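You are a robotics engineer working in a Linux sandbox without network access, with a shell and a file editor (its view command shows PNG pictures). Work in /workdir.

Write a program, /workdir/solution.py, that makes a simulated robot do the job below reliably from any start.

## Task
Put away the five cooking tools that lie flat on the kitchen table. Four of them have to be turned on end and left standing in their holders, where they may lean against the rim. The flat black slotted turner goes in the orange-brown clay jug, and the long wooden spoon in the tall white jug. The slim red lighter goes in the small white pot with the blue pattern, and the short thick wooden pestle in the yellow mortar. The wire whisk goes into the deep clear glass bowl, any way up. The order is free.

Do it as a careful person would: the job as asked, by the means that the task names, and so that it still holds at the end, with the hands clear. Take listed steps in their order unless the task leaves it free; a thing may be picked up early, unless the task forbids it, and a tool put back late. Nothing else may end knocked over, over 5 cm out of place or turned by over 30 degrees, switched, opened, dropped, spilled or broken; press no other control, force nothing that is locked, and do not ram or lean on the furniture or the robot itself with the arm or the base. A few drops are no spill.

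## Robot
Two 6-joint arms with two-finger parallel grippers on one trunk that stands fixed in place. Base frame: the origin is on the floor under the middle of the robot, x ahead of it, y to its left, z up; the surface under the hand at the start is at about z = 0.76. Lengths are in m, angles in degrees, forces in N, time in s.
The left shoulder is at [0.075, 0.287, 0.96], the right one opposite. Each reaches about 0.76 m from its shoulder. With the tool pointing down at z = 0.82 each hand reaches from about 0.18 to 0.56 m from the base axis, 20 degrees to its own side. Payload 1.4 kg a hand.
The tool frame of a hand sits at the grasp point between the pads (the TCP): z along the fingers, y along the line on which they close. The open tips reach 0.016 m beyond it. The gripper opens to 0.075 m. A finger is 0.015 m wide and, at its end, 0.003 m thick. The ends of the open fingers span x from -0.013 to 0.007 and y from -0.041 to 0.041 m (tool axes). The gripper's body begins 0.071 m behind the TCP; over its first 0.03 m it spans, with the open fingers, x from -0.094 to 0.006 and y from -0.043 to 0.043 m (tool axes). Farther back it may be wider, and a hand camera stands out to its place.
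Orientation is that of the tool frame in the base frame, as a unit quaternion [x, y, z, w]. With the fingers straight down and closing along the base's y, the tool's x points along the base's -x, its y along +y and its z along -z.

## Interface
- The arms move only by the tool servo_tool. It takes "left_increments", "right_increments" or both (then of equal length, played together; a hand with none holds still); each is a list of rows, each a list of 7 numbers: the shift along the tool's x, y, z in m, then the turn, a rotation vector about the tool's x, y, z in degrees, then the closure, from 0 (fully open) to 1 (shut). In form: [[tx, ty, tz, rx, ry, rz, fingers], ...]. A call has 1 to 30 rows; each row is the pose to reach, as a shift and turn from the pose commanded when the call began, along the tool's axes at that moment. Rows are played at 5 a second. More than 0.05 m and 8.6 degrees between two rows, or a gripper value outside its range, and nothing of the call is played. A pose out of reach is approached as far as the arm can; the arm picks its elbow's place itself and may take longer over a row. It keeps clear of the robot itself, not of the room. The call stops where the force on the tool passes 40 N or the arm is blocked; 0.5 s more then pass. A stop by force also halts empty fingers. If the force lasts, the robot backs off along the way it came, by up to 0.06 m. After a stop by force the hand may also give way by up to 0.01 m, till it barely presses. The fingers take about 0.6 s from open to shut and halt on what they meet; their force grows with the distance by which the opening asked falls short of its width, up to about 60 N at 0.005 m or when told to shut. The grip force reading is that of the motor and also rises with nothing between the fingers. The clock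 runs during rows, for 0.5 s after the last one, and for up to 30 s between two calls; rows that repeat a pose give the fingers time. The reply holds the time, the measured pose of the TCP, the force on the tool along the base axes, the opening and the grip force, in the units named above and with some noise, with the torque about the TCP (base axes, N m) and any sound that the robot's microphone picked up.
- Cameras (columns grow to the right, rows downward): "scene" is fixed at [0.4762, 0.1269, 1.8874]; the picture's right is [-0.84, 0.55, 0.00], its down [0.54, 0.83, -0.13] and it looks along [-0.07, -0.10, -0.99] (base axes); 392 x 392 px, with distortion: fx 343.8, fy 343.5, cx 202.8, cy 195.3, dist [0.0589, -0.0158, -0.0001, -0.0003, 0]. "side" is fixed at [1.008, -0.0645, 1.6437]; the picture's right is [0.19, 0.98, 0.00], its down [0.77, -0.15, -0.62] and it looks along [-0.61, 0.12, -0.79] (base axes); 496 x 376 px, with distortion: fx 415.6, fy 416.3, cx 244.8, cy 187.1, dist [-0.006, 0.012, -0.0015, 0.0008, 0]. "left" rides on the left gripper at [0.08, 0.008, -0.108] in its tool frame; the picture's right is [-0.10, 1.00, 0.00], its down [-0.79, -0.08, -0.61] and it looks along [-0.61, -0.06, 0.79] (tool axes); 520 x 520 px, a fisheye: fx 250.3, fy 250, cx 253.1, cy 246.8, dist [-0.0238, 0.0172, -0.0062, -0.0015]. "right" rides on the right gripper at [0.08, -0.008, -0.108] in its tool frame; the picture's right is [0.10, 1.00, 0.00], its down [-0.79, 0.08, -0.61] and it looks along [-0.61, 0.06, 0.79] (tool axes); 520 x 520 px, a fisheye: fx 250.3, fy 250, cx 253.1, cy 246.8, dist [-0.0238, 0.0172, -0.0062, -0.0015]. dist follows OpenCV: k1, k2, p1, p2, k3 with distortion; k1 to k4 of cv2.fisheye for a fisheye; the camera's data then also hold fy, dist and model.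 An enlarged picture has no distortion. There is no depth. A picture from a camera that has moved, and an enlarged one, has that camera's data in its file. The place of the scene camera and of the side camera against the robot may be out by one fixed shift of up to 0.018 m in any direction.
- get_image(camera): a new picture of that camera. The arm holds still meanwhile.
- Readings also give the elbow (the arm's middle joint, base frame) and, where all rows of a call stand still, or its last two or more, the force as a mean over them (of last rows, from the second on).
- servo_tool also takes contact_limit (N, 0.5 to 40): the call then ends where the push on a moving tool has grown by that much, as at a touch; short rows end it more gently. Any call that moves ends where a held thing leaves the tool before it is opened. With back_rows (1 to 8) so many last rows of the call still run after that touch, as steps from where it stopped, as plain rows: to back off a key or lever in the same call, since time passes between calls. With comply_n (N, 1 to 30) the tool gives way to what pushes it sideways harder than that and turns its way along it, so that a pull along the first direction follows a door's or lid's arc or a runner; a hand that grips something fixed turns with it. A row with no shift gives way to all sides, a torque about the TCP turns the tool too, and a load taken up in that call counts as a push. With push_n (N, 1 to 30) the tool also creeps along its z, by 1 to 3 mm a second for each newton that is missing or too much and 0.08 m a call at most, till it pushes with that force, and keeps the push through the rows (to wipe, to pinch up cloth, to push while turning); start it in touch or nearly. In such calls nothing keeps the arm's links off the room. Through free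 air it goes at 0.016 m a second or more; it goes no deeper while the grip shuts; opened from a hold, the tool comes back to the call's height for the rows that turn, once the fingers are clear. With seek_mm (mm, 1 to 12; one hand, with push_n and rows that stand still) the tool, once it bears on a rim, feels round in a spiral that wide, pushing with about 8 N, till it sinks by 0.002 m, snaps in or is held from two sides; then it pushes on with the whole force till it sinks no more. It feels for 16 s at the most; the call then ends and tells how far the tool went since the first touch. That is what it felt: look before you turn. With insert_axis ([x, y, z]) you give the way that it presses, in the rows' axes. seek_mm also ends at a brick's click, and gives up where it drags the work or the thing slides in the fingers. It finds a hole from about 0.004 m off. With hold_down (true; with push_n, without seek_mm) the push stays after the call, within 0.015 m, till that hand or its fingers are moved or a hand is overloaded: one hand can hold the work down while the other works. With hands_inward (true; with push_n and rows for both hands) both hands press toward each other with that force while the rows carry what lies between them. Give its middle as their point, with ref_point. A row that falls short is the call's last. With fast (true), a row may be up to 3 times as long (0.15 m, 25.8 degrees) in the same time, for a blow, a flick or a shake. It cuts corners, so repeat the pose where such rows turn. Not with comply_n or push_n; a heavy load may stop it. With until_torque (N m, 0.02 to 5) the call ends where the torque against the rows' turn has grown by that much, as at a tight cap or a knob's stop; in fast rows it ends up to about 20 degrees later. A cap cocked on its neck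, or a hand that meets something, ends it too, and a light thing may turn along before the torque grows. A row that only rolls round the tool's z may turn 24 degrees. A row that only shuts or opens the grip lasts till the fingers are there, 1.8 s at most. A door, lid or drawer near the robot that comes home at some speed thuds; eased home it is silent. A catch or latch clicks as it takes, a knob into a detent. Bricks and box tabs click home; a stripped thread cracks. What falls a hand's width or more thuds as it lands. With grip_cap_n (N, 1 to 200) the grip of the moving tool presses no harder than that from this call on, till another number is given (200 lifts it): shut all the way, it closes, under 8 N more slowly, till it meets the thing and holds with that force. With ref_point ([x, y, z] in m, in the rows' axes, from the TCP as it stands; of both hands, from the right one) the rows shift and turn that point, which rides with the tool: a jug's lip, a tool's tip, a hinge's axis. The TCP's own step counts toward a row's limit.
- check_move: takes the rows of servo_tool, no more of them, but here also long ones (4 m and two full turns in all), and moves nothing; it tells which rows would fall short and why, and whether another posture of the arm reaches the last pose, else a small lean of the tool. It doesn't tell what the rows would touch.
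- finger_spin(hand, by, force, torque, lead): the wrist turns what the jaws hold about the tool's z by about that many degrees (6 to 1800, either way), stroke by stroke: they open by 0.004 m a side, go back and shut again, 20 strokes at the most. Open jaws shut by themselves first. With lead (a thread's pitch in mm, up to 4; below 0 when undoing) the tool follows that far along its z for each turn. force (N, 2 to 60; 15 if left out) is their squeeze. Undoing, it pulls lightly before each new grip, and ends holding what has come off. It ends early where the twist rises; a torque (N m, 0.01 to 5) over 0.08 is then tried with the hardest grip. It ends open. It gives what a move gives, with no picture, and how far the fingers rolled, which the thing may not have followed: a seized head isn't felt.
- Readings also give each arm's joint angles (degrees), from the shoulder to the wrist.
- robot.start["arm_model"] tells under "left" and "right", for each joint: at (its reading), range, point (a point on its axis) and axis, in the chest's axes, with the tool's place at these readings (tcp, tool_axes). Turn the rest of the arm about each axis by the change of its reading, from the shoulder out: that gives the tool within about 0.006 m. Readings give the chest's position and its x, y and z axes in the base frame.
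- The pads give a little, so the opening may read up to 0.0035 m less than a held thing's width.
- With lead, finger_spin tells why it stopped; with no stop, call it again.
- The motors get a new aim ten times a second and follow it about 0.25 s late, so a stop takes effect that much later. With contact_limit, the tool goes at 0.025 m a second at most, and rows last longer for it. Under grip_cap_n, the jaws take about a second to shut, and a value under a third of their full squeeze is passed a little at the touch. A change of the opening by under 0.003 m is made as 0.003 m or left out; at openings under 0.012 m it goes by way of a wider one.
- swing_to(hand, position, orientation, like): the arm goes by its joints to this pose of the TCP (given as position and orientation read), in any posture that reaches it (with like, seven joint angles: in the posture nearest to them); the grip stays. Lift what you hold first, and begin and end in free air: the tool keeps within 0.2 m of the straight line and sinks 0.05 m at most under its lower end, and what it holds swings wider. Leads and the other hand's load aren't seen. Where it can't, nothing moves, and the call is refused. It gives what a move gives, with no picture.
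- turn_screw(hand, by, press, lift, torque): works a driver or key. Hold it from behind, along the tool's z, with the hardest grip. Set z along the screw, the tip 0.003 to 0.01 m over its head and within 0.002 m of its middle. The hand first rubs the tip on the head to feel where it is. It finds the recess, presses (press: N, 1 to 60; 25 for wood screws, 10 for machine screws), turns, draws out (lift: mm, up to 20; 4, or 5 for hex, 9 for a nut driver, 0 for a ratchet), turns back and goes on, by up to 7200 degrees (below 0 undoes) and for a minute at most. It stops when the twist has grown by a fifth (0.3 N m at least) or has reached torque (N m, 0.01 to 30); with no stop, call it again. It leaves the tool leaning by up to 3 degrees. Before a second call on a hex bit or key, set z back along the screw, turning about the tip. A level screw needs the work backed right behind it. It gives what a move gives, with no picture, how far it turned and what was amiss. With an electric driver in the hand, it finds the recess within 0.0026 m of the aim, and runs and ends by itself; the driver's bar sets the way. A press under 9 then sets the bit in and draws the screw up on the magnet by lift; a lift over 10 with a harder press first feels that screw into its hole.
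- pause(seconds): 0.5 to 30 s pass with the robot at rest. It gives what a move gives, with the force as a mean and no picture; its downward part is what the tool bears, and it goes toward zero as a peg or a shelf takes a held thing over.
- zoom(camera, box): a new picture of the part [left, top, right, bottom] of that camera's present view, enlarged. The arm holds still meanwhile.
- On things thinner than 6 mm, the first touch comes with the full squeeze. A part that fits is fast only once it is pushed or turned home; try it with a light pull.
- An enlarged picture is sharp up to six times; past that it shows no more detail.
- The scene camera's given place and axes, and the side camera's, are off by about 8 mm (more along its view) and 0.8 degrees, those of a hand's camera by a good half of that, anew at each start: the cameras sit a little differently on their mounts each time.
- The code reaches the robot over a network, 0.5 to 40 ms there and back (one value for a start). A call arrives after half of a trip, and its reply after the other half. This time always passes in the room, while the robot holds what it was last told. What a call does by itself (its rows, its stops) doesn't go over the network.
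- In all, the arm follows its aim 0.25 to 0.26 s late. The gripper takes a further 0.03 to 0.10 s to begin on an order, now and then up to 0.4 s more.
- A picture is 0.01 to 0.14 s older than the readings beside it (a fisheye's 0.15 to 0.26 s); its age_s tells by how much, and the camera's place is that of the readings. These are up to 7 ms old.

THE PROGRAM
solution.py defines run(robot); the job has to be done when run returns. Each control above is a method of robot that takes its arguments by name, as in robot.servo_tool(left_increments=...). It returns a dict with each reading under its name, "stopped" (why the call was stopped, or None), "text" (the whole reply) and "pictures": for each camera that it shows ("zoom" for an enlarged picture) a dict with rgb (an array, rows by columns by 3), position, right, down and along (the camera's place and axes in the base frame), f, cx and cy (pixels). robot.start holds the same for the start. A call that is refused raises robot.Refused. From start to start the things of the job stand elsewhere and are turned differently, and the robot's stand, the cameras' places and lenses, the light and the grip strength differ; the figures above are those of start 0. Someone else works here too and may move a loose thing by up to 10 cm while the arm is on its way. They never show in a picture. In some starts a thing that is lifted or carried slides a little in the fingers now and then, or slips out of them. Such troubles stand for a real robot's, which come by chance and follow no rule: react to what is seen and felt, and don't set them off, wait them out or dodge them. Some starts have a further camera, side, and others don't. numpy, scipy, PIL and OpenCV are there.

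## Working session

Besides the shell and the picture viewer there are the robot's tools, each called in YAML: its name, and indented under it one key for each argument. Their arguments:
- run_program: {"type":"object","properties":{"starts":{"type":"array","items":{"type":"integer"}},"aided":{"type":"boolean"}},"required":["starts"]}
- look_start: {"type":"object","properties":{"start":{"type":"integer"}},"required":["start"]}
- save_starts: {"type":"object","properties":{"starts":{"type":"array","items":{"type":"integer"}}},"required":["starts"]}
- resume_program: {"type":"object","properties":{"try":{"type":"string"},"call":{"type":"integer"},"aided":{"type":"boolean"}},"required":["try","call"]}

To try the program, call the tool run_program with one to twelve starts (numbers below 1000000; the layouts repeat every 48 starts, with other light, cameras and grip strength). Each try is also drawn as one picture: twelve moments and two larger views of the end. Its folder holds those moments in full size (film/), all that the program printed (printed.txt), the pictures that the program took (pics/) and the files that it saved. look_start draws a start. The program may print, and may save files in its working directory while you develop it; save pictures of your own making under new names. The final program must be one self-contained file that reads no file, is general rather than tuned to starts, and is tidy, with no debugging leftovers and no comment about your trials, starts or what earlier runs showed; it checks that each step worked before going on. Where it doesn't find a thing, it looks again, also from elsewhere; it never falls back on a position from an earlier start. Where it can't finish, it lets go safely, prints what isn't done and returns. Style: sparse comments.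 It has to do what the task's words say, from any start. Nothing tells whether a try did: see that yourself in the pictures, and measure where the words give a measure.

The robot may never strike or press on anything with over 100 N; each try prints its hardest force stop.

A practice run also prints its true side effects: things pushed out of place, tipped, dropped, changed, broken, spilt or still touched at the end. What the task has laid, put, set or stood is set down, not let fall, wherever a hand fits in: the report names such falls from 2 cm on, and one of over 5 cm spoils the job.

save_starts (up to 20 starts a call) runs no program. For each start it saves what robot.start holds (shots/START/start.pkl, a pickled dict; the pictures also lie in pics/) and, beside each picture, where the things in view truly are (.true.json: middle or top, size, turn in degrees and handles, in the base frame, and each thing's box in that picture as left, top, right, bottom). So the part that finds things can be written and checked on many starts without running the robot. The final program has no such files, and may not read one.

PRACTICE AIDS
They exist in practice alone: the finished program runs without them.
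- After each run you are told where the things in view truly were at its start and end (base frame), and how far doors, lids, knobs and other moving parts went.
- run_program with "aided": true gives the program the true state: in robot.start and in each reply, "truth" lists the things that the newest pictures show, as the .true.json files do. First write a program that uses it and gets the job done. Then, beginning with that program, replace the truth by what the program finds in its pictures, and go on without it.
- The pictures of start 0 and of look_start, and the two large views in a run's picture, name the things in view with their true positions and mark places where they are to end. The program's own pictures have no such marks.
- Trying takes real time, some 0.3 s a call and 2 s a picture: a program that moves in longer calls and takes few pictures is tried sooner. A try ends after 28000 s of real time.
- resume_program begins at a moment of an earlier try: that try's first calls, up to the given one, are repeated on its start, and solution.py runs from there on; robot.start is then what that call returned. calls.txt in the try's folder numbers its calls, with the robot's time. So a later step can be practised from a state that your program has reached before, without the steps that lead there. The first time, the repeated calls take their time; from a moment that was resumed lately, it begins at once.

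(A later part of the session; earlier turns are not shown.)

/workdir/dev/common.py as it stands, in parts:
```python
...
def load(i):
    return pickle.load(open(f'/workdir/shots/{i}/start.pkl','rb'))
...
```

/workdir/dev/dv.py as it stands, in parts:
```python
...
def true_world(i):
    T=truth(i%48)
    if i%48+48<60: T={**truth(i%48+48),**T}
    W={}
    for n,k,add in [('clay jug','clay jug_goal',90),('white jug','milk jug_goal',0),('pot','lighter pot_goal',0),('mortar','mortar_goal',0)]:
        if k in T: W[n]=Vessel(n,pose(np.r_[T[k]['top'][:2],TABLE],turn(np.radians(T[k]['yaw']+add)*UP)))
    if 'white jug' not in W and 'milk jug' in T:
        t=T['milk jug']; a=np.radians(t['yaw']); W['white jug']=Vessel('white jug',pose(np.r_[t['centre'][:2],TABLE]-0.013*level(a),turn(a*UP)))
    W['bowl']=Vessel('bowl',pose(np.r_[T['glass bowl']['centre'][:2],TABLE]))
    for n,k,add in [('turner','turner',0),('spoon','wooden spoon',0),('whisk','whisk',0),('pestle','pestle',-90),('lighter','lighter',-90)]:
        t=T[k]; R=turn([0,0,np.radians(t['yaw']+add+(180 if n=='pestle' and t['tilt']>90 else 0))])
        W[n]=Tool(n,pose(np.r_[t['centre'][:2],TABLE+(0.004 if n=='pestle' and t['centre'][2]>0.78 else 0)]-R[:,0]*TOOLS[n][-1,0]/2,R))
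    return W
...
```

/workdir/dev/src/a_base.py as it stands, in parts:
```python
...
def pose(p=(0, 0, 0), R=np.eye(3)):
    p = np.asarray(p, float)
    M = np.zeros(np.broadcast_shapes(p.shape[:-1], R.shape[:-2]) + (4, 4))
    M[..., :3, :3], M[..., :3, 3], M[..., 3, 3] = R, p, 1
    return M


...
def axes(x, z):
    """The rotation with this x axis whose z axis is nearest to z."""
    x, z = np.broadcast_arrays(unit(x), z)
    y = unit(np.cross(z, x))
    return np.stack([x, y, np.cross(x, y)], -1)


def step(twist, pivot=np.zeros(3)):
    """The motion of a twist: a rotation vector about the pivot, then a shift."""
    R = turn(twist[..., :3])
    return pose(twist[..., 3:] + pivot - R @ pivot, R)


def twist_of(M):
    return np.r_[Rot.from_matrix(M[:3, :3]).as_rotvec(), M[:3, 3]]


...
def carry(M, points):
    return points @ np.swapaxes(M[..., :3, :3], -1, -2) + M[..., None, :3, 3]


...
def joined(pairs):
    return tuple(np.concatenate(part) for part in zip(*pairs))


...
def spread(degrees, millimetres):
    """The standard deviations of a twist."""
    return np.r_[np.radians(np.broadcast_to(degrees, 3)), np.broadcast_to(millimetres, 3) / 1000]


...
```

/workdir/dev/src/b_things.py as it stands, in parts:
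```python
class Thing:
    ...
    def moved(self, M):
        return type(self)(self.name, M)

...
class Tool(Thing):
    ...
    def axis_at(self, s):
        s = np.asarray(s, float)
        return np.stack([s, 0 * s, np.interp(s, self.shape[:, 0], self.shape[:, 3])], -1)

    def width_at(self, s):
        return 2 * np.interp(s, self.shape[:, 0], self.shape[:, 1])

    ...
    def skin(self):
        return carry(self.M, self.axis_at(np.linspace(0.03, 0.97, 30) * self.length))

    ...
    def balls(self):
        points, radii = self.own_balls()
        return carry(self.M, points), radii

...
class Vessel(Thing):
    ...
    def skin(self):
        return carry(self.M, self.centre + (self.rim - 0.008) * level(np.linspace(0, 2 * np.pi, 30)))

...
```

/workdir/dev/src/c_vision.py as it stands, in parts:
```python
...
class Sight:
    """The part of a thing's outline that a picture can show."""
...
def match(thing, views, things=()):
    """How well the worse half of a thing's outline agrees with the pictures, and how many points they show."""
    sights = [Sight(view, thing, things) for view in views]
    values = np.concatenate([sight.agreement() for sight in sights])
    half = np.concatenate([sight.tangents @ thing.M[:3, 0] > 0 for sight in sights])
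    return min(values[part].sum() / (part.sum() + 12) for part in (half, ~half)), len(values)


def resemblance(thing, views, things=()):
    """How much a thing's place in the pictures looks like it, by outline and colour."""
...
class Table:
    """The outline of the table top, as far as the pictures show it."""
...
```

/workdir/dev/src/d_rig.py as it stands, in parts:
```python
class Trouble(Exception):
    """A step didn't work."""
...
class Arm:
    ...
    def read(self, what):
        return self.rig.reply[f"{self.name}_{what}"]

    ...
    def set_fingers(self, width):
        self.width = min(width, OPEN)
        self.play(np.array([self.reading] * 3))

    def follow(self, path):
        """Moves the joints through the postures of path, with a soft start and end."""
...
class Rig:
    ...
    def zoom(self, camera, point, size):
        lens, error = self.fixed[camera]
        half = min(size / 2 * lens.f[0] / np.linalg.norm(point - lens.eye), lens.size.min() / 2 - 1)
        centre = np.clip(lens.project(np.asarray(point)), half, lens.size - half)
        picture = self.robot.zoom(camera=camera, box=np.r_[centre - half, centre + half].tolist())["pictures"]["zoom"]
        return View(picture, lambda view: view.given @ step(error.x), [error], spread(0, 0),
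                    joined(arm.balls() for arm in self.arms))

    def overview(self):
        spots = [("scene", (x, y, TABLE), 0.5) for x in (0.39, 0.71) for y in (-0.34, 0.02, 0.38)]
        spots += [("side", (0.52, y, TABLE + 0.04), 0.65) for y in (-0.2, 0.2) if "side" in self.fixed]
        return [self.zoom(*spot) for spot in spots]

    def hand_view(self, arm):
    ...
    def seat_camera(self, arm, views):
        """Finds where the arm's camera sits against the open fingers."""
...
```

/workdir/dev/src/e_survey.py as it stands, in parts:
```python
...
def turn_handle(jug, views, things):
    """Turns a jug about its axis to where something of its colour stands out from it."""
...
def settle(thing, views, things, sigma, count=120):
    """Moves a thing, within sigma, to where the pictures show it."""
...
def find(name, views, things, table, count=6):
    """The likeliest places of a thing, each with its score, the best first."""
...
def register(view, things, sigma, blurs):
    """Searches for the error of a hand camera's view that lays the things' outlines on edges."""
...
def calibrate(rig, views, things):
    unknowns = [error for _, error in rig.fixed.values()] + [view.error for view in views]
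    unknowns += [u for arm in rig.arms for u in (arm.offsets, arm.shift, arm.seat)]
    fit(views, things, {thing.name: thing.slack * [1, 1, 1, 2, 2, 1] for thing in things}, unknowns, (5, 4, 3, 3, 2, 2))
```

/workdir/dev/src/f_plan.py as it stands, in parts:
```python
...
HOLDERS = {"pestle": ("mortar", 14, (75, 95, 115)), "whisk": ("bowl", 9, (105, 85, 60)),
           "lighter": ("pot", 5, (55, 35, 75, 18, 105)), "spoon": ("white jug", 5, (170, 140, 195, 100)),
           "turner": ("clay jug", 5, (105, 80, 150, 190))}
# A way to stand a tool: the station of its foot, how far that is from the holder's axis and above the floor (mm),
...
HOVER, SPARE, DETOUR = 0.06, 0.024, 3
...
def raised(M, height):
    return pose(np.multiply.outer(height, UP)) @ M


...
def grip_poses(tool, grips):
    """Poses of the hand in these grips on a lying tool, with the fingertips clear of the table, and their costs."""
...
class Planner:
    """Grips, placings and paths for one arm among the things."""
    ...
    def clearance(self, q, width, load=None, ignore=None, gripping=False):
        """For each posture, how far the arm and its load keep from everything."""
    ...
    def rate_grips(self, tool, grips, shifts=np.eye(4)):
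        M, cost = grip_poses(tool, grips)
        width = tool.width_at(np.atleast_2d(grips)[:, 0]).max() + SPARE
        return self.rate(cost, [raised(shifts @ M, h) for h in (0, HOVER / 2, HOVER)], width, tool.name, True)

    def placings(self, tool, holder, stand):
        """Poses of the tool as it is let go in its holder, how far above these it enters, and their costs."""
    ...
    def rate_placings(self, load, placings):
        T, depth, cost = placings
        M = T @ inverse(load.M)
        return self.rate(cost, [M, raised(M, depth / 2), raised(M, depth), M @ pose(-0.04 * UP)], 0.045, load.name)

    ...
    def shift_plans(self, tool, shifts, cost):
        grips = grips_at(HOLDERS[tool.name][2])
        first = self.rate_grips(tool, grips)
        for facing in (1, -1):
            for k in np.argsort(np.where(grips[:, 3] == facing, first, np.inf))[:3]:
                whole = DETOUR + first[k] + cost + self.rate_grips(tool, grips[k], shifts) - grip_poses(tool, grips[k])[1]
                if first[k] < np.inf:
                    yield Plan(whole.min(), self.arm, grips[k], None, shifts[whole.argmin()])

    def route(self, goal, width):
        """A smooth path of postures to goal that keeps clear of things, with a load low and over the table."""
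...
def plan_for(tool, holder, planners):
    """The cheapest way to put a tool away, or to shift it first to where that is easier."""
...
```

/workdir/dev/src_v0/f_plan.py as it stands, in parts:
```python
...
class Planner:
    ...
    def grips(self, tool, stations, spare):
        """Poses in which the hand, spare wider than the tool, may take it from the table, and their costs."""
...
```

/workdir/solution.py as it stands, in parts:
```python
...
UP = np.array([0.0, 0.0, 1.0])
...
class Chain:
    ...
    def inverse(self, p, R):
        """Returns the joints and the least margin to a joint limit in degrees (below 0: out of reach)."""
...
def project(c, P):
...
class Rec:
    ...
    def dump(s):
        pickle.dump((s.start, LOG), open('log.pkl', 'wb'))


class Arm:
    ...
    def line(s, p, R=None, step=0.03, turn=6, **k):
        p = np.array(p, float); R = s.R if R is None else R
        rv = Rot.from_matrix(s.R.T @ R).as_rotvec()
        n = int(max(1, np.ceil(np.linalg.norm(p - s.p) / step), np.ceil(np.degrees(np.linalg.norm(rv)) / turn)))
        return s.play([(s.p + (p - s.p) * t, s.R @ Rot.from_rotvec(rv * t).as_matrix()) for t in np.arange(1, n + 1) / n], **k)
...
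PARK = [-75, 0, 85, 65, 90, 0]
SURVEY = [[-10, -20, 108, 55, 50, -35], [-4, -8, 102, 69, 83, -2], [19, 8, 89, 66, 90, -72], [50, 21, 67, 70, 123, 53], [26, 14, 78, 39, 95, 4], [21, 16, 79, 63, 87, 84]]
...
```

```bash
cd /workdir/dev; python3 - <<'E'
p='src/f_plan.py'; s=open(p).read()
s=s.replace('''                whole = DETOUR + first[k] + cost + self.rate_grips(tool, grips[k], shifts) - grip_poses(tool, grips[k])[1]
                if first[k] < np.inf:
''','''                if first[k] < np.inf:
                    whole = DETOUR + first[k] + cost + self.rate_grips(tool, grips[k], shifts) - grip_poses(tool, grips[k])[1]
''')
open(p,'w').write(s)
E
cat > src/g_job.py <<'E'


# The least score at which a thing counts as seen.
SEEN = {"pestle": 0.12, "spoon": 0.2, "turner": 0.3, "lighter": 0.3, "whisk": 0.2, "mortar": 0.14, "pot": 0.17,
        "white jug": 0.2, "clay jug": 0.2, "bowl": 0.2, "cup": 0.2}


class Job:
    def __init__(self, robot):
        self.rig, self.known, self.scores, self.cups, self.table = Rig(robot), {}, {}, [], None

    @property
    def things(self):
        return list(self.known.values())

    def planner(self, arm):
        return Planner(arm, self.things + self.cups, self.table)

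    def travel(self, arm, q):
        arm.follow(self.planner(arm).route(q, max(arm.width, 0.03)))

    def park(self):
        for arm in self.rig.arms:
            if np.abs(arm.q - PARK).max() > 5:
                self.travel(arm, PARK)

    def tour(self, postures):
        """Pictures of the table from both hands."""
        views = []
        for arm in self.rig.arms:
            arm.set_fingers(OPEN)
            for q in postures[self.planner(arm).clearance(postures, OPEN) > 0.03]:
                self.travel(arm, q)
                views.append(self.rig.hand_view(arm))
            self.park()
        return views

    def search(self, name, views):
        """Looks for a thing anywhere on the table, and tells whether it is there."""
        for score, thing in find(name, views, self.things, self.table)[:1]:
            note("search", name, score, thing)
            if score > SEEN[name]:
                self.known[name] = thing
                if name in HANDLES:
                    turn_handle(thing, views, self.things)
                return True
        return False

    def survey(self):
        rig = self.rig
        for arm in rig.arms:
            arm.follow([PARK])
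        fixed = rig.overview()
        self.table = Table(fixed)
        for name in LANDMARKS:
            self.search(name, fixed)
        hands = self.tour(SURVEY)
        for arm in rig.arms:
            rig.seat_camera(arm, [view for view in hands if view.arm is arm][:4])
        for sigma, blurs in ((spread(4, 12), (6, 4, 2, 1)), (spread(1, 4), (3, 1.5, 1))):
            for view in hands:
                register(view, self.things, sigma, blurs)
            calibrate(rig, fixed + hands, self.things)
        self.table = Table(fixed)
        for name in SEARCH_ORDER:
            self.search(name, fixed + hands)
        calibrate(rig, fixed + hands, self.things)
        self.cups = [cup for score, cup in find("cup", fixed + hands, self.things, self.table, 4) if score > SEEN["cup"]]
        self.scores = {thing.name: match(thing, fixed, self.things)[0] for thing in self.things}
        note("survey", self.scores, [arm.offsets.x for arm in rig.arms], [cup.middle for cup in self.cups])
        snapshot(self, "survey", fixed)

    def review(self):
        """Looks at the table with the arms out of the way, and searches for whatever has left its place."""
        self.park()
        fixed = self.rig.overview()
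        lost = [name for name in SEARCH_ORDER if name not in self.known
                or match(self.known[name], fixed, self.things)[0] < 0.7 * self.scores.get(name, 0)]
        note("review", lost, {t.name: match(t, fixed, self.things)[0] for t in self.things})
        if lost:
            hands = self.tour(SURVEY[1::2])
            for name in lost:
                self.known.pop(name, None)
            for view in hands:
                self.align(view)
            for name in lost:
                self.search(name, fixed + hands)
        self.scores = {thing.name: match(thing, fixed, self.things)[0] for thing in self.things}

    def align(self, view):
        register(view, self.things, spread(0.8, 4), (3, 1.5, 1))
        view.error.sigma = spread(0.6, 4)
        fit([view], self.things, {}, [view.error], (3, 2, 2))

    def look(self, arm, spot=None):
        """Pictures from the hand and, of a spot, from the fixed cameras. They tell where the hand truly is."""
        view = self.rig.hand_view(arm)
        if arm.load:
            view.screens = joined([view.screens, arm.load.moved(arm.M @ arm.load.M).balls()])
        self.align(view)
        arm.bias = step(view.error.x)
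        note("bias", arm.name, view.error.x * np.r_[[57.3] * 3, [1000] * 3])
        view.screens = tuple(part[:len(part) - len(arm.load.balls()[1])] for part in view.screens) if arm.load else view.screens
        return [view] + [self.rig.zoom(camera, spot, 0.45) for camera in self.rig.fixed if spot is not None]

    def track(self, name, views, anew):
        """Brings a thing's place up to date, and tells by how much it has changed."""
        thing = self.known[name]
        before = thing.skin()
        settle(thing, views, self.things, thing.slack)
        score = resemblance(thing, views, self.things)
        others = find(name, views, self.things, self.table, 3) if anew else []
        note("track", name, score, [s for s, _ in others], thing)
        if others and others[0][0] > max(1.3 * score, SEEN[name]):
            score, thing = others[0]
            self.known[name] = thing
        snapshot(self, "track " + name, views)
        if score < 0.6 * SEEN[name]:
            raise Trouble(f"the {name} isn't where it was")
        return np.linalg.norm(thing.skin().mean(0) - before.mean(0))

    def gauge(self, arm, views):
        """Measures how the load lies in the hand."""
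        tool = arm.load.moved(arm.M @ arm.load.M)
        tool.centre = inverse(arm.load.M)[:3, 3]
        settle(tool, views, self.things, spread((5, 5, 1.5), (10, 1, 3)), 500)
        score = match(tool, views, self.things)
        change = twist_of(inverse(arm.M @ arm.load.M @ pose(tool.centre)) @ tool.M @ pose(tool.centre))
        note("gauge", score, change * np.r_[[57.3] * 3, [1000] * 3], tool)
        snapshot(self, "gauge " + tool.name, views, [tool])
        arm.load = tool.moved(inverse(arm.M) @ tool.M)

    def pick(self, arm, name, grip):
        def target(height):
            return raised(grip_poses(self.known[name], grip)[0][0], height)

        width = self.known[name].width_at(grip[0])
        arm.set_fingers(width + SPARE)
        self.travel(arm, arm.inverse(target(HOVER))[0])
        if self.track(name, self.look(arm, self.known[name].middle), True) > 0.015:
            raise Trouble(f"the {name} has been moved")
        arm.line(target(HOVER - 0.005))
        arm.line(target(0.018))
        if self.track(name, self.look(arm), False) > 0.015:
            raise Trouble(f"the {name} has been moved")
        arm.line(target(0.006), 0.04)
        arm.line(target(0), 0.03)
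        note("at grip", (arm.M[:3, 3] - target(0)[:3, 3]) * 1000)
        arm.set_fingers(0)
        note("shut", width, arm.read("opening"))
        tool = self.known[name]
        if abs(arm.read("opening") + 0.001 - width) > 0.006:
            arm.set_fingers(width + SPARE)
            arm.line(raised(arm.M, HOVER))
            raise Trouble(f"the fingers missed the {name}")
        own = inverse(arm.M) @ tool.M
        at = tool.axis_at(grip[0])
        arm.load = tool.moved(pose(carry(own, at[None])[0] * [1, 0, 1], axes(own[:3, 0] * [1, 0, 1], -UP)) @ pose(-at))
        del self.known[name]
        arm.line(raised(arm.M, HOVER))
        self.gauge(arm, self.look(arm, arm.M[:3, 3]))

    def let_go(self, arm, back):
        tool = arm.load.moved(arm.M @ arm.load.M)
        self.known[tool.name], arm.load = tool, None
        self.scores.pop(tool.name, None)
        gap = arm.read("opening")
        for spare in (0.005, SPARE):
            arm.set_fingers(gap + spare)
        arm.line(back, 0.05)

    def lay(self, arm, M):
        """Lays the load down on the table in the pose M."""
        name = arm.load.name
        self.travel(arm, arm.inverse(raised(M @ inverse(arm.load.M), HOVER))[0])
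        self.gauge(arm, self.look(arm))
        for height in (0.012, 0):
            arm.line(raised(M @ inverse(arm.load.M), height), 0.05)
        self.let_go(arm, raised(arm.M, HOVER))
        self.track(name, self.look(arm, self.known[name].middle), True)

    def stand(self, arm, stand):
        """Stands the load in its holder."""
        name = arm.load.name
        holder = HOLDERS[name][0]
        for _ in range(4):
            planner = self.planner(arm)
            T, depth, _ = placings = planner.placings(arm.load, self.known[holder], stand)
            cost = planner.rate_placings(arm.load, placings)
            note("placing", cost.min())
            if cost.min() == np.inf:
                raise Trouble(f"the {name} can't be brought into the {holder} as it is held")
            within = pose(-self.known[holder].middle) @ T[cost.argmin()]

            def target(height):
                return raised(pose(self.known[holder].middle) @ within @ inverse(arm.load.M), height)

            self.travel(arm, arm.inverse(target(depth))[0])
            views = self.look(arm, self.known[holder].middle)
            self.gauge(arm, views)
            if self.track(holder, views, True) < 0.02:
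                break
        else:
            raise Trouble(f"the {holder} doesn't keep its place")
        arm.line(target(depth - 0.005))
        arm.line(target(depth / 2))
        arm.line(target(0.02))
        self.gauge(arm, self.look(arm))
        arm.line(target(0.008), 0.04)
        arm.line(target(0), 0.03)
        note("at floor", (arm.M[:3, 3] - target(0)[:3, 3]) * 1000)
        snapshot(self, "floor", self.look(arm, self.known[holder].middle), [arm.load.moved(arm.M @ arm.load.M)])
        self.let_go(arm, arm.M @ pose(-0.05 * UP))
        views = self.look(arm, self.known[holder].middle)
        tool = self.known[name]
        tool.centre = tool.axis_at(stand.foot / 1000)
        for sigma in (spread((15, 10, 10), (3, 10, 10)), spread(3, 3)):
            settle(tool, views, self.things, sigma, 1000)
        note("standing", match(tool, views, self.things), tool)
        snapshot(self, "standing " + name, views)

    def put_away(self, name):
        for _ in range(3):
            tool = self.known[name]
            plan = plan_for(tool, self.known[HOLDERS[name][0]], [self.planner(arm) for arm in self.rig.arms])
            note("plan", name, plan.cost, plan.arm and plan.arm.name, plan.grip, plan.stand)
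            if plan.cost == np.inf:
                raise Trouble(f"no grip on the {name} is free")
            self.pick(plan.arm, name, plan.grip)
            if plan.stand:
                return self.stand(plan.arm, plan.stand)
            self.lay(plan.arm, plan.shift @ tool.M)
            self.park()


def run(robot):
    job = Job(robot)
    job.survey()
    for name in HOLDERS:
        try:
            job.put_away(name)
        except Trouble as trouble:
            print(trouble)
            for arm in job.rig.arms:
                if arm.load:
                    return
        job.park()
        fixed = job.rig.overview()
        note("review", {t.name: match(t, fixed, job.things)[0] for t in job.things})
E
cat > devtail.py <<'E'


import pickle, time, traceback, os
np.set_printoptions(precision=3, suppress=True, linewidth=220)
DEV = dict(log=[], truth={}, n=0, t0=time.process_time(), out='.')
TRUE_NAMES = {'wooden spoon': 'spoon', 'glass bowl': 'bowl', 'blue and white pot': 'pot', 'milk jug': 'white jug'}


def fmt(a):
    if isinstance(a, Thing):
        t = DEV['truth'].get(a.name)
        o = f"[{a.name} mid {a.middle} x {a.M[:3, 0]}"
        if t and a.name in TOOLS: o += f" err {((a.middle - t['centre']) * 1000).round().astype(int)} true yaw {t['yaw']} tilt {t['tilt']}"
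        return o + "]"
    if isinstance(a, dict): return ' '.join(f'{k[:5]}={fmt(v)}' for k, v in a.items())
    if isinstance(a, (list, tuple)): return '(' + ' '.join(fmt(v) for v in a) + ')'
    if isinstance(a, (float, np.floating)): return f'{a:.3f}'
    if isinstance(a, np.ndarray) and np.abs(a).max(initial=0) > 3: return str(a.round(1))
    return str(a)


def note(*args):
    print(f"#{len(DEV['log'])} c{time.process_time() - DEV['t0']:.0f}", *[fmt(a) for a in args], flush=True)


def snapshot(job, tag, views, extra=()):
    ims = []
    things = job.things + list(extra)
    for v in views[:8]:
        im = np.clip(np.exp(v.log) - 25, 0, 255).astype(np.uint8)
        k = 640 / im.shape[0]
        im = cv2.resize(im, None, fx=k, fy=k, interpolation=cv2.INTER_CUBIC)
        for t in things + job.cups:
            for u in v.project(Sight(v, t, things).points):
                cv2.circle(im, tuple(int(x) for x in np.round((u + 0.5) * k - 0.5)), 1, (0, 255, 0) if t not in extra else (0, 255, 255), -1)
        ims.append(im)
    cv2.imwrite(f"{DEV['out']}/s{len(DEV['log']):03d}_{tag.replace(' ', '_')}.jpg", np.hstack(ims)[..., ::-1])


class Recorder:
    def __init__(self, robot):
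        self.robot, self.start, self.Refused = robot, robot.start, robot.Refused
        self.see(self.start)

    def see(self, out):
        for t in out.get('truth') or []:
            if 'centre' in t: DEV['truth'][TRUE_NAMES.get(t['name'], t['name'])] = t

    def __getattr__(self, name):
        def call(**k):
            out = getattr(self.robot, name)(**k)
            DEV['log'].append((name, '', k, out))
            self.see(out)
            if out.get('stopped'): note('STOPPED', out['stopped'])
            return out
        return call


plain_run = run


def run(robot):
    recorder = Recorder(robot)
    try:
        plain_run(recorder)
    except Exception:
        print(traceback.format_exc())
    finally:
        note('end')
        if DEV['out'] == '.':
            pickle.dump((recorder.start, DEV['log']), open('log.pkl', 'wb'))
E
cat > build.py <<'E'
import glob,sys,re
s=''.join(open(f).read() for f in sorted(glob.glob('/workdir/dev/src/*.py')))
if 'final' in sys.argv:
    s=''.join(l for l in s.splitlines(True) if not re.match(r'\s*(note|snapshot)\(',l))
else:
    s+=open('/workdir/dev/devtail.py').read()
    for f in sys.argv[1:]: s+=open(f).read()
compile(s,'solution.py','exec')
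open('/workdir/solution.py','w').write(s); print(len(s.splitlines()),'lines')
E
python3 build.py; python3 - <<'E'
import pickle
s=pickle.load(open('/workdir/shots/0/start.pkl','rb')); print(list(s))
E
```

```text
1463 lines
['stopped', 'text', 'time_s', 'left_position', 'left_orientation', 'left_ft_force', 'left_wrist_torque', 'left_opening', 'left_finger_force', 'left_joint angles', 'left_elbow', 'right_position', 'right_orientation', 'right_ft_force', 'right_wrist_torque', 'right_opening', 'right_finger_force', 'right_joint angles', 'right_elbow', 'chest position', 'chest axes', 'pictures', 'arm_model']
```

run_program:
  starts: [27,35]
  aided: true

```text
start 27: the program ran to its end; ended at 257 s after 195 calls; force stops 0; side effects: none; picture: runs/007_start27/film.png
truly, at the start (base frame, m): pestle middle [0.366, -0.252, 0.783], turned -84.0 degrees; mortar top [0.563, -0.209, 0.774], turned 101.0 degrees; turner middle [0.33, 0.23, 0.77], turned -90.0 degrees; clay jug top [0.61, 0.14, 0.765], turned -90.0 degrees; wooden spoon middle [0.353, -0.13, 0.77], turned -91.0 degrees; milk jug top [0.608, -0.038, 0.765], turned 57.0 degrees; lighter middle [0.495, 0.067, 0.766], turned 0.0 degrees; lighter pot top [0.453, -0.061, 0.765], turned 71.0 degrees; whisk middle [0.432, 0.405, 0.786], turned -95.0 degrees; glass bowl middle [0.641, 0.411, 0.796], turned 87.0 degrees; blue and white pot middle [0.453, -0.061, 0.808], turned 71.0 degrees; clay jug middle [0.626, 0.14, 0.843], turned -90.0 degrees; mortar middle [0.563, -0.209, 0.804], turned 101.0 degrees; milk jug middle [0.615, -0.028, 0.835], turned 57.0 degrees
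truly, at the end (base frame, m): pestle middle [0.396, -0.292, 0.776], turned -65.0 degrees; mortar top [0.563, -0.209, 0.774], turned 101.0 degrees; turner middle [0.33, 0.23, 0.77], turned -90.0 degrees; clay jug top [0.61, 0.14, 0.765], turned -90.0 degrees; wooden spoon middle [0.624, -0.06, 0.903], turned -46.0 degrees; milk jug top [0.608, -0.038, 0.765], turned 57.0 degrees; lighter middle [0.495, 0.067, 0.766], turned 0.0 degrees; lighter pot top [0.453, -0.061, 0.765], turned 71.0 degrees; whisk middle [0.705, 0.367, 0.844], turned -50.0 degrees; glass bowl middle [0.641, 0.411, 0.796], turned 87.0 degrees
4 -0.204  1.076  0.746 -2.51 ]
#129 c100 track lighter 0.465 () [lighter mid [0.489 0.063 0.768] x [ 0.01  -1.     0.002] err [-6 -4  2] true yaw 0.0 tilt 90]
#131 c100 at grip [ 9.7 -1.8 14.5]
#132 c100 shut 0.023 0.000
the fingers missed the lighter
#143 c101 review morta=0.427 clay =0.426 light=0.516 white=0.420 pot=0.533 bowl=0.292 spoon=0.247 pestl=0.098 whisk=0.402
#143 c101 plan spoon 0.464 right [ 0.185  0.175  0.    -1.     0.   ] (0 -5 1 (7) (185 172 198) 0)
#147 c102 bias right [ 0.1  0.2  0.1 -3.   3.4 -1.2]
#149 c105 track spoon 0.334 (0.309 0.283 0.205) [spoon mid [ 0.346 -0.132  0.77 ] x [-0.006 -1.    -0.011] err [-7 -2  0] true yaw -91.0 tilt 10]
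#153 c105 bias right [ 0.303  0.178  0.145 -2.865  0.814 -0.955]
#153 c105 track spoon 0.499 () [spoon mid [ 0.346 -0.133  0.77 ] x [-0.032 -0.999 -0.014] err [-7 -3  0] true yaw -91.0 tilt 10]
#155 c105 at grip [-1.677  0.249 -0.015]
#156 c105 shut 0.010 0.009
#159 c105 bias right [ 0.215  0.099 -0.08  -1.581  1.487 -1.262]
#161 c105 gauge (0.432 182) [-0.454  0.05  -0.067 -0.545 -0.035  0.033] [spoon mid [ 0.339 -0.169  0.829] x [-0.033 -0.999 -0.007] err [ -6 -37  10] true yaw -92.0 tilt 10]
#161 c106 placing 0.002
#165 c106 bias right [0. 0. 0. 0. 0. 0.]
#167 c106 gauge (0.390 276) [ 0.432 -0.114 -0.326 -2.913  0.021 -1.43 ] [spoon mid [ 0.609 -0.05   1.134] x [ 0.064 -0.094  0.993] err [-9  1 35] true yaw -55.0 tilt 84]
#167 c107 track white jug 0.385 (0.308 0.120 0.074) [white jug mid [ 0.603 -0.04   0.912] x [0.51 0.86 0.  ]]
#172 c107 bias right [ 0.027 -0.128 -0.045  0.93  -1.687  2.692]
#172 c107 gauge (0.129 23) [ 1.9 -1.3  0.2  0.8 -0.3  3.7] [spoon mid [ 0.606 -0.049  0.972] x [ 0.073 -0.07   0.995] err [-10   1  39] true yaw -43.0 tilt 83]
#174 c107 at floor [0.165 0.373 1.78 ]
#176 c107 bias right [-0.07  -0.293 -0.391  2.419 -1.794  1.732]
#183 c108 bias right [ 0.1 -0.2 -0.2  1.2 -1.4  3. ]
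#185 c108 standing (0.314 180) [spoon mid [ 0.57  -0.023  0.769] x [ 0.309 -0.266  0.913] err [ -54   37 -134] true yaw -46.0 tilt 66]
#195 c109 review morta=0.424 clay =0.411 light=0.518 white=0.415 pot=0.532 bowl=0.284 pestl=0.022 whisk=0.404 spoon=0.335
Traceback (most recent call last):
  File "solution.py", line 1457, in run
    plain_run(recorder)
    ~~~~~~~~~^^^^^^^^^^
  File "solution.py", line 1384, in run
    job.put_away(name)
    ~~~~~~~~~~~~^^^^^^
  File "solution.py", line 1367, in put_away
    tool = self.known[name]
           ~~~~~~~~~~^^^^^^
KeyError: 'turner'

#195 c109 end

start 35: the program ran to its end; ended at 378 s after 300 calls; force stops 0; side effects: clay jug tipped; clay jug was pushed out of place; picture: runs/007_start35/film.png
truly, at the start (base frame, m): pestle middle [0.366, -0.252, 0.783], turned -84.0 degrees; mortar top [0.614, -0.206, 0.774], turned -14.0 degrees; turner middle [0.285, 0.26, 0.77], turned -89.0 degrees; clay jug top [0.634, 0.132, 0.765], turned 3.0 degrees; wooden spoon middle [0.353, -0.13, 0.77], turned -91.0 degrees; milk jug top [0.618, 0.0, 0.765], turned 178.0 degrees; lighter middle [0.495, 0.067, 0.766], turned 0.0 degrees; lighter pot top [0.467, -0.1, 0.765], turned -89.0 degrees; whisk middle [0.43, 0.3, 0.787], turned -90.0 degrees; glass bowl middle [0.574, 0.342, 0.796], turned 83.0 degrees; blue and white pot middle [0.467, -0.1, 0.808], turned -89.0 degrees; clay jug middle [0.633, 0.148, 0.843], turned 3.0 degrees; milk jug middle [0.606, 0.0, 0.835], turned 178.0 degrees; mortar middle [0.614, -0.206, 0.804], turned -14.0 degrees
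truly, at the end (base frame, m): pestle middle [0.614, -0.254, 0.858], turned 66.0 degrees; mortar top [0.614, -0.206, 0.774], turned -14.0 degrees; turner middle [0.639, 0.272, 0.846], turned -110.0 degrees; clay jug top [0.584, 0.131, 0.799], turned -50.0 degrees; wooden spoon middle [0.641, -0.013, 0.902], turned -31.0 degrees; milk jug top [0.618, 0.0, 0.765], turned 178.0 degrees; lighter middle [0.586, -0.482, 0.821], turned -92.0 degrees; lighter pot top [0.467, -0.1, 0.765], turned -89.0 degrees; whisk middle [0.345, 0.341, 0.774], turned -115.0 degrees; glass bowl middle [0.574, 0.344, 0.796], turned 84.0 degrees
ug 0.260 (0.170 0.134 0.067) [white jug mid [ 0.617 -0.004  0.912] x [-0.999  0.039 -0.   ]]
#227 c125 bias right [ 0.142  0.789 -0.468  0.63   0.582  1.351]
#227 c125 gauge (0.295 20) [ 0.7 -0.1  0.5 -4.5  0.1 -0.2] [spoon mid [ 0.624 -0.009  0.971] x [0.116 0.009 0.993] err [-3 -7 30] true yaw -33.0 tilt 88]
#229 c125 at floor [ 0.242 -0.347  0.831]
#231 c125 bias right [ 0.199  0.009 -0.235  0.759 -0.899 -0.265]
#238 c126 bias right [ 0.483  0.57  -0.292  1.189  0.553 -0.973]
#240 c126 standing (0.225 178) [spoon mid [0.625 0.002 0.765] x [ 0.193 -0.144  0.971] err [ -16   15 -137] true yaw -31.0 tilt 78]
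#249 c127 review morta=0.294 clay =0.409 turne=0.467 whisk=0.279 white=0.345 pot=0.229 bowl=0.243 pestl=0.113 light=0.194 spoon=0.236
#249 c128 plan turner 5.923 left [0.06  0.175 0.    1.    2.   ] (327 0 4 (4) (100 80 60) 5)
#253 c128 bias left [ 0.   0.6 -0.3  7.5  0.9 -1.2]
#255 c131 track turner 0.346 (0.346 0.100 0.072) [turner mid [0.289 0.258 0.776] x [ 0.011 -1.     0.003] err [ 4 -2  6] true yaw -89.0 tilt 0]
#259 c131 bias left [ 0.2  0.1  0.2  7.2  1.3 -1.5]
#259 c131 track turner 0.471 () [turner mid [0.289 0.258 0.777] x [ 0.01  -1.     0.003] err [ 4 -2  7] true yaw -89.0 tilt 0]
#261 c131 at grip [0.176 0.838 0.368]
#262 c131 shut 0.023 0.024
#265 c132 bias left [ 0.   0.1 -0.2  2.3 -5.2  0.3]
#267 c132 gauge (0.349 303) [ 2.8  1.3  1.3 18.8 -0.3  1.1] [turner mid [0.29  0.344 0.83 ] x [ 0.036 -0.999 -0.017] err [ 7 86  9] true yaw -88.0 tilt 0]
#267 c132 placing 5.019
#271 c133 bias left [0. 0. 0. 0. 0. 0.]
#273 c133 gauge (0.359 248) [ -1.6  -0.9  -0.  -10.1  -0.2   8. ] [turner mid [0.601 0.134 1.25 ] x [ 0.043  0.007 -0.999] err [-14  -4 116] true yaw 22.0 tilt 92]
#273 c134 track clay jug 0.377 (0.308 0.024 0.019) [clay jug mid [0.636 0.125 0.926] x [-0.28  0.96  0.  ]]
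#278 c134 bias left [-0.003 -0.07   0.057 -0.305 -0.114  0.188]
#278 c134 gauge (0.441 45) [ 0.4  0.1 -0.4 -3.7  1.  -5.6] [turner mid [0.623 0.12  1.081] x [ 0.103  0.003 -0.995] err [ -6  -7 109] true yaw 6.0 tilt 95]
#280 c134 at floor [ 0.123  0.126 -0.149]
#282 c134 bias left [ 0.187 -0.023  0.249 -0.274 -2.912 -2.894]
#289 c135 bias left [ 0.029  0.271  0.261 -0.955 -2.523  0.646]
#291 c135 standing (0.365 183) [turner mid [0.629 0.123 0.769] x [ 0.265 -0.054 -0.963] err [  35  -14 -152] true yaw -11.0 tilt 107]
#300 c136 review morta=0.297 clay =-0.039 whisk=0.112 white=0.345 pot=0.231 bowl=0.265 pestl=0.111 light=0.207 spoon=0.223 turne=-0.097
#300 c136 end
```

```bash
cd /workdir; wc -l dev/src/*; cat runs/007_start27/printed.txt | cut -c1-230 | head -75; ls runs/007_start27
```

```text
  228 dev/src/a_base.py
  172 dev/src/b_things.py
  314 dev/src/c_vision.py
  163 dev/src/d_rig.py
   53 dev/src/e_survey.py
  213 dev/src/f_plan.py
  249 dev/src/g_job.py
 1392 total
#10 c2 search mortar 0.369 [mortar mid [ 0.559 -0.207  0.847] x [ 1.     0.012 -0.   ]]
#10 c3 search clay jug 0.415 [clay jug mid [0.612 0.147 0.926] x [ 0.998 -0.06  -0.   ]]
#10 c6 search turner 0.271 [turner mid [0.331 0.232 0.775] x [ 0.022 -1.    -0.006] err [1 2 5] true yaw -90.0 tilt 0]
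#10 c8 search lighter 0.363 [lighter mid [0.492 0.063 0.767] x [-0.004 -1.     0.   ] err [-3 -4  1] true yaw 0.0 tilt 90]
#10 c10 search whisk 0.306 [whisk mid [0.345 0.2   0.781] x [ 0.075 -0.997 -0.003] err [ -87 -205   -5] true yaw -95.0 tilt 0]
#50 c30 search mortar 0.509 [mortar mid [ 0.557 -0.208  0.846] x [ 0.995  0.103 -0.   ]]
#50 c35 search clay jug 0.492 [clay jug mid [0.606 0.14  0.926] x [ 1.     0.029 -0.   ]]
#50 c40 search white jug 0.427 [white jug mid [ 0.605 -0.039  0.912] x [ 0.996  0.088 -0.   ]]
#50 c45 search pot 0.488 [pot mid [ 0.447 -0.062  0.855] x [1.    0.023 0.   ]]
#50 c50 search bowl 0.415 [bowl mid [0.635 0.41  0.83 ] x [ 0.999 -0.037  0.   ]]
#50 c56 search turner 0.213 [turner mid [0.322 0.23  0.775] x [ 0.066 -0.998  0.   ] err [-8  0  5] true yaw -90.0 tilt 0]
#50 c61 search lighter 0.598 [lighter mid [0.49  0.066 0.767] x [ 0.002 -1.     0.001] err [-5 -1  1] true yaw 0.0 tilt 90]
#50 c67 search whisk 0.319 [whisk mid [0.426 0.409 0.781] x [-0.062 -0.998 -0.002] err [-6  4 -5] true yaw -95.0 tilt 0]
#50 c72 search spoon 0.404 [spoon mid [ 0.349 -0.132  0.769] x [-0.019 -1.    -0.005] err [-4 -2 -1] true yaw -91.0 tilt 10]
#50 c77 search pestle 0.272 [pestle mid [ 0.362 -0.258  0.783] x [-0.981 -0.194 -0.002] err [-4 -6  0] true yaw -84.0 tilt 87]
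#50 c84 survey morta=0.427 clay =0.423 light=0.565 whisk=0.262 white=0.420 pot=0.534 bowl=0.311 spoon=0.235 pestl=0.211 ([-0.291  0.355 -0.225  1.288 -0.856 -0.414] [-0.5  0.   0.3  1.3 -0.9  3.7]) ([ 0.585 -0.349  0.855])
#50 c84 plan pestle 5.752 right [ 0.145 -0.349  0.     1.     2.   ] (0 0 4 (22 8) (130 115 145) 0)
#54 c86 bias right [ 0.032 -0.106  0.3   -2.317 -2.214 -1.237]
#56 c88 track pestle 0.220 (0.198 0.166 0.093) [pestle mid [ 0.36  -0.253  0.782] x [-0.993 -0.115  0.01 ] err [-6 -1 -1] true yaw -84.0 tilt 87]
#60 c89 bias right [ 0.349 -0.579  0.288 -2.535 -1.836 -1.548]
#60 c89 track pestle 0.049 () [pestle mid [ 0.363 -0.251  0.78 ] x [-0.996 -0.084  0.014] err [-3  1 -3] true yaw -84.0 tilt 87]
the pestle isn't where it was
#69 c89 review morta=0.430 clay =0.421 light=0.566 whisk=0.259 white=0.419 pot=0.532 bowl=0.314 spoon=0.248 pestl=0.104
#69 c90 plan whisk 1.000 left [ 0.09  0.   -0.14 -1.    1.  ] (0 -45 14 (62) (105 90) 0)
#73 c91 bias left [-0.024 -0.089 -0.13  -1.045 -0.651  0.251]
#75 c93 track whisk 0.282 (0.296 0.257 0.247) [whisk mid [0.429 0.412 0.781] x [-0.086 -0.996  0.001] err [-3  7 -5] true yaw -95.0 tilt 0]
#79 c93 bias left [-0.337 -0.028  1.041 -2.034  2.505  2.105]
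#79 c93 track whisk 0.355 () [whisk mid [0.429 0.412 0.781] x [-0.083 -0.997  0.   ] err [-3  7 -5] true yaw -95.0 tilt 0]
#81 c93 at grip [-2.04 -0.34 -0.65]
#82 c93 shut 0.020 0.019
#85 c93 bias left [-0.008  0.692 -0.142 -0.604 -2.405 -1.498]
#87 c94 gauge (0.338 182) [ 1.6 -5.1  0.4 18.5  0.4 -4.8] [whisk mid [0.421 0.447 0.824] x [-0.035 -0.996  0.08 ] err [-6 43 -7] true yaw -94.0 tilt 2]
#87 c94 placing 0.399
#90 c94 bias left [ 0.05   0.404 -0.075  1.069 -0.384 -0.403]
#92 c95 gauge (0.407 185) [-6.2  3.6 -1.8 -8.8  0.   3.2] [whisk mid [0.628 0.404 0.912] x [ 0.655 -0.643  0.396] err [-51  43 -29] true yaw -43.0 tilt 42]
#92 c95 track bowl 0.280 (0.278 0.084 0.046) [bowl mid [0.636 0.409 0.83 ] x [ 0.999 -0.05   0.   ]]
#97 c96 bias left [-0.033  0.233 -0.1    0.837 -0.96   0.436]
#97 c96 gauge (0.389 31) [ 4.5  7.5  0.6  1.1 -0.1 -1.3] [whisk mid [0.652 0.389 0.861] x [ 0.701 -0.598  0.389] err [-38  36 -34] true yaw -44.0 tilt 50]
#99 c96 at floor [ 0.543 -1.134  2.742]
#101 c96 bias left [ 0.039  0.171  0.182 -0.784 -2.769  0.669]
#108 c96 bias left [ 0.1  0.3  0.2 -0.4 -3.8 -0.5]
#110 c97 standing (0.383 350) [whisk mid [0.609 0.445 0.779] x [ 0.677 -0.602  0.424] err [-96  78 -65] true yaw -50.0 tilt 49]
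#119 c98 review morta=0.428 clay =0.416 light=0.564 white=0.421 pot=0.533 bowl=0.287 spoon=0.239 pestl=0.102 whisk=0.408
#119 c98 plan lighter 3.807 left [0.014 0.175 0.    1.    1.   ] (132 -3 1 (9) (20 14) 0.700)
#123 c99 bias left [ 0.182 -0.152 -0.172 -0.794  0.246  0.577]
#125 c100 track lighter 0.517 (0.485 0.379 0.335) [lighter mid [0.489 0.066 0.768] x [-0.001 -1.     0.   ] err [-6 -1  2] true yaw 0.0 tilt 90]
#129 c100 bias left [ 0.226 -0.204 -0.204  1.076  0.746 -2.51 ]
#129 c100 track lighter 0.465 () [lighter mid [0.489 0.063 0.768] x [ 0.01  -1.     0.002] err [-6 -4  2] true yaw 0.0 tilt 90]
#131 c100 at grip [ 9.7 -1.8 14.5]
#132 c100 shut 0.023 0.000
the fingers missed the lighter
#143 c101 review morta=0.427 clay =0.426 light=0.516 white=0.420 pot=0.533 bowl=0.292 spoon=0.247 pestl=0.098 whisk=0.402
#143 c101 plan spoon 0.464 right [ 0.185  0.175  0.    -1.     0.   ] (0 -5 1 (7) (185 172 198) 0)
#147 c102 bias right [ 0.1  0.2  0.1 -3.   3.4 -1.2]
#149 c105 track spoon 0.334 (0.309 0.283 0.205) [spoon mid [ 0.346 -0.132  0.77 ] x [-0.006 -1.    -0.011] err [-7 -2  0] true yaw -91.0 tilt 10]
#153 c105 bias right [ 0.303  0.178  0.145 -2.865  0.814 -0.955]
#153 c105 track spoon 0.499 () [spoon mid [ 0.346 -0.133  0.77 ] x [-0.032 -0.999 -0.014] err [-7 -3  0] true yaw -91.0 tilt 10]
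#155 c105 at grip [-1.677  0.249 -0.015]
#156 c105 shut 0.010 0.009
#159 c105 bias right [ 0.215  0.099 -0.08  -1.581  1.487 -1.262]
#161 c105 gauge (0.432 182) [-0.454  0.05  -0.067 -0.545 -0.035  0.033] [spoon mid [ 0.339 -0.169  0.829] x [-0.033 -0.999 -0.007] err [ -6 -37  10] true yaw -92.0 tilt 10]
#161 c106 placing 0.002
#165 c106 bias right [0. 0. 0. 0. 0. 0.]
#167 c106 gauge (0.390 276) [ 0.432 -0.114 -0.326 -2.913  0.021 -1.43 ] [spoon mid [ 0.609 -0.05   1.134] x [ 0.064 -0.094  0.993] err [-9  1 35] true yaw -55.0 tilt 84]
#167 c107 track white jug 0.385 (0.308 0.120 0.074) [white jug mid [ 0.603 -0.04   0.912] x [0.51 0.86 0.  ]]
#172 c107 bias right [ 0.027 -0.128 -0.045  0.93  -1.687  2.692]
#172 c107 gauge (0.129 23) [ 1.9 -1.3  0.2  0.8 -0.3  3.7] [spoon mid [ 0.606 -0.049  0.972] x [ 0.073 -0.07   0.995] err [-10   1  39] true yaw -43.0 tilt 83]
#174 c107 at floor [0.165 0.373 1.78 ]
#176 c107 bias right [-0.07  -0.293 -0.391  2.419 -1.794  1.732]
#183 c108 bias right [ 0.1 -0.2 -0.2  1.2 -1.4  3. ]
#185 c108 standing (0.314 180) [spoon mid [ 0.57  -0.023  0.769] x [ 0.309 -0.266  0.913] err [ -54   37 -134] true yaw -46.0 tilt 66]
#195 c109 review morta=0.424 clay =0.411 light=0.518 white=0.415 pot=0.532 bowl=0.284 pestl=0.022 whisk=0.404 spoon=0.335
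Traceback (most recent call last):
  File "solution.py", line 1457, in run
    plain_run(recorder)
calls.txt
film
film.png
log.pkl
pics
printed.txt
s050_survey.jpg
s056_track_pestle.jpg
s060_track_pestle.jpg
s075_track_whisk.jpg
s079_track_whisk.jpg
s087_gauge_whisk.jpg
s092_gauge_whisk.jpg
s092_track_bowl.jpg
s097_gauge_whisk.jpg
s103_floor.jpg
s110_standing_whisk.jpg
s125_track_lighter.jpg
s129_track_lighter.jpg
s149_track_spoon.jpg
s153_track_spoon.jpg
s161_gauge_spoon.jpg
s167_gauge_spoon.jpg
s167_track_white_jug.jpg
s172_gauge_spoon.jpg
s178_floor.jpg
s185_standing_spoon.jpg
solution.py
```

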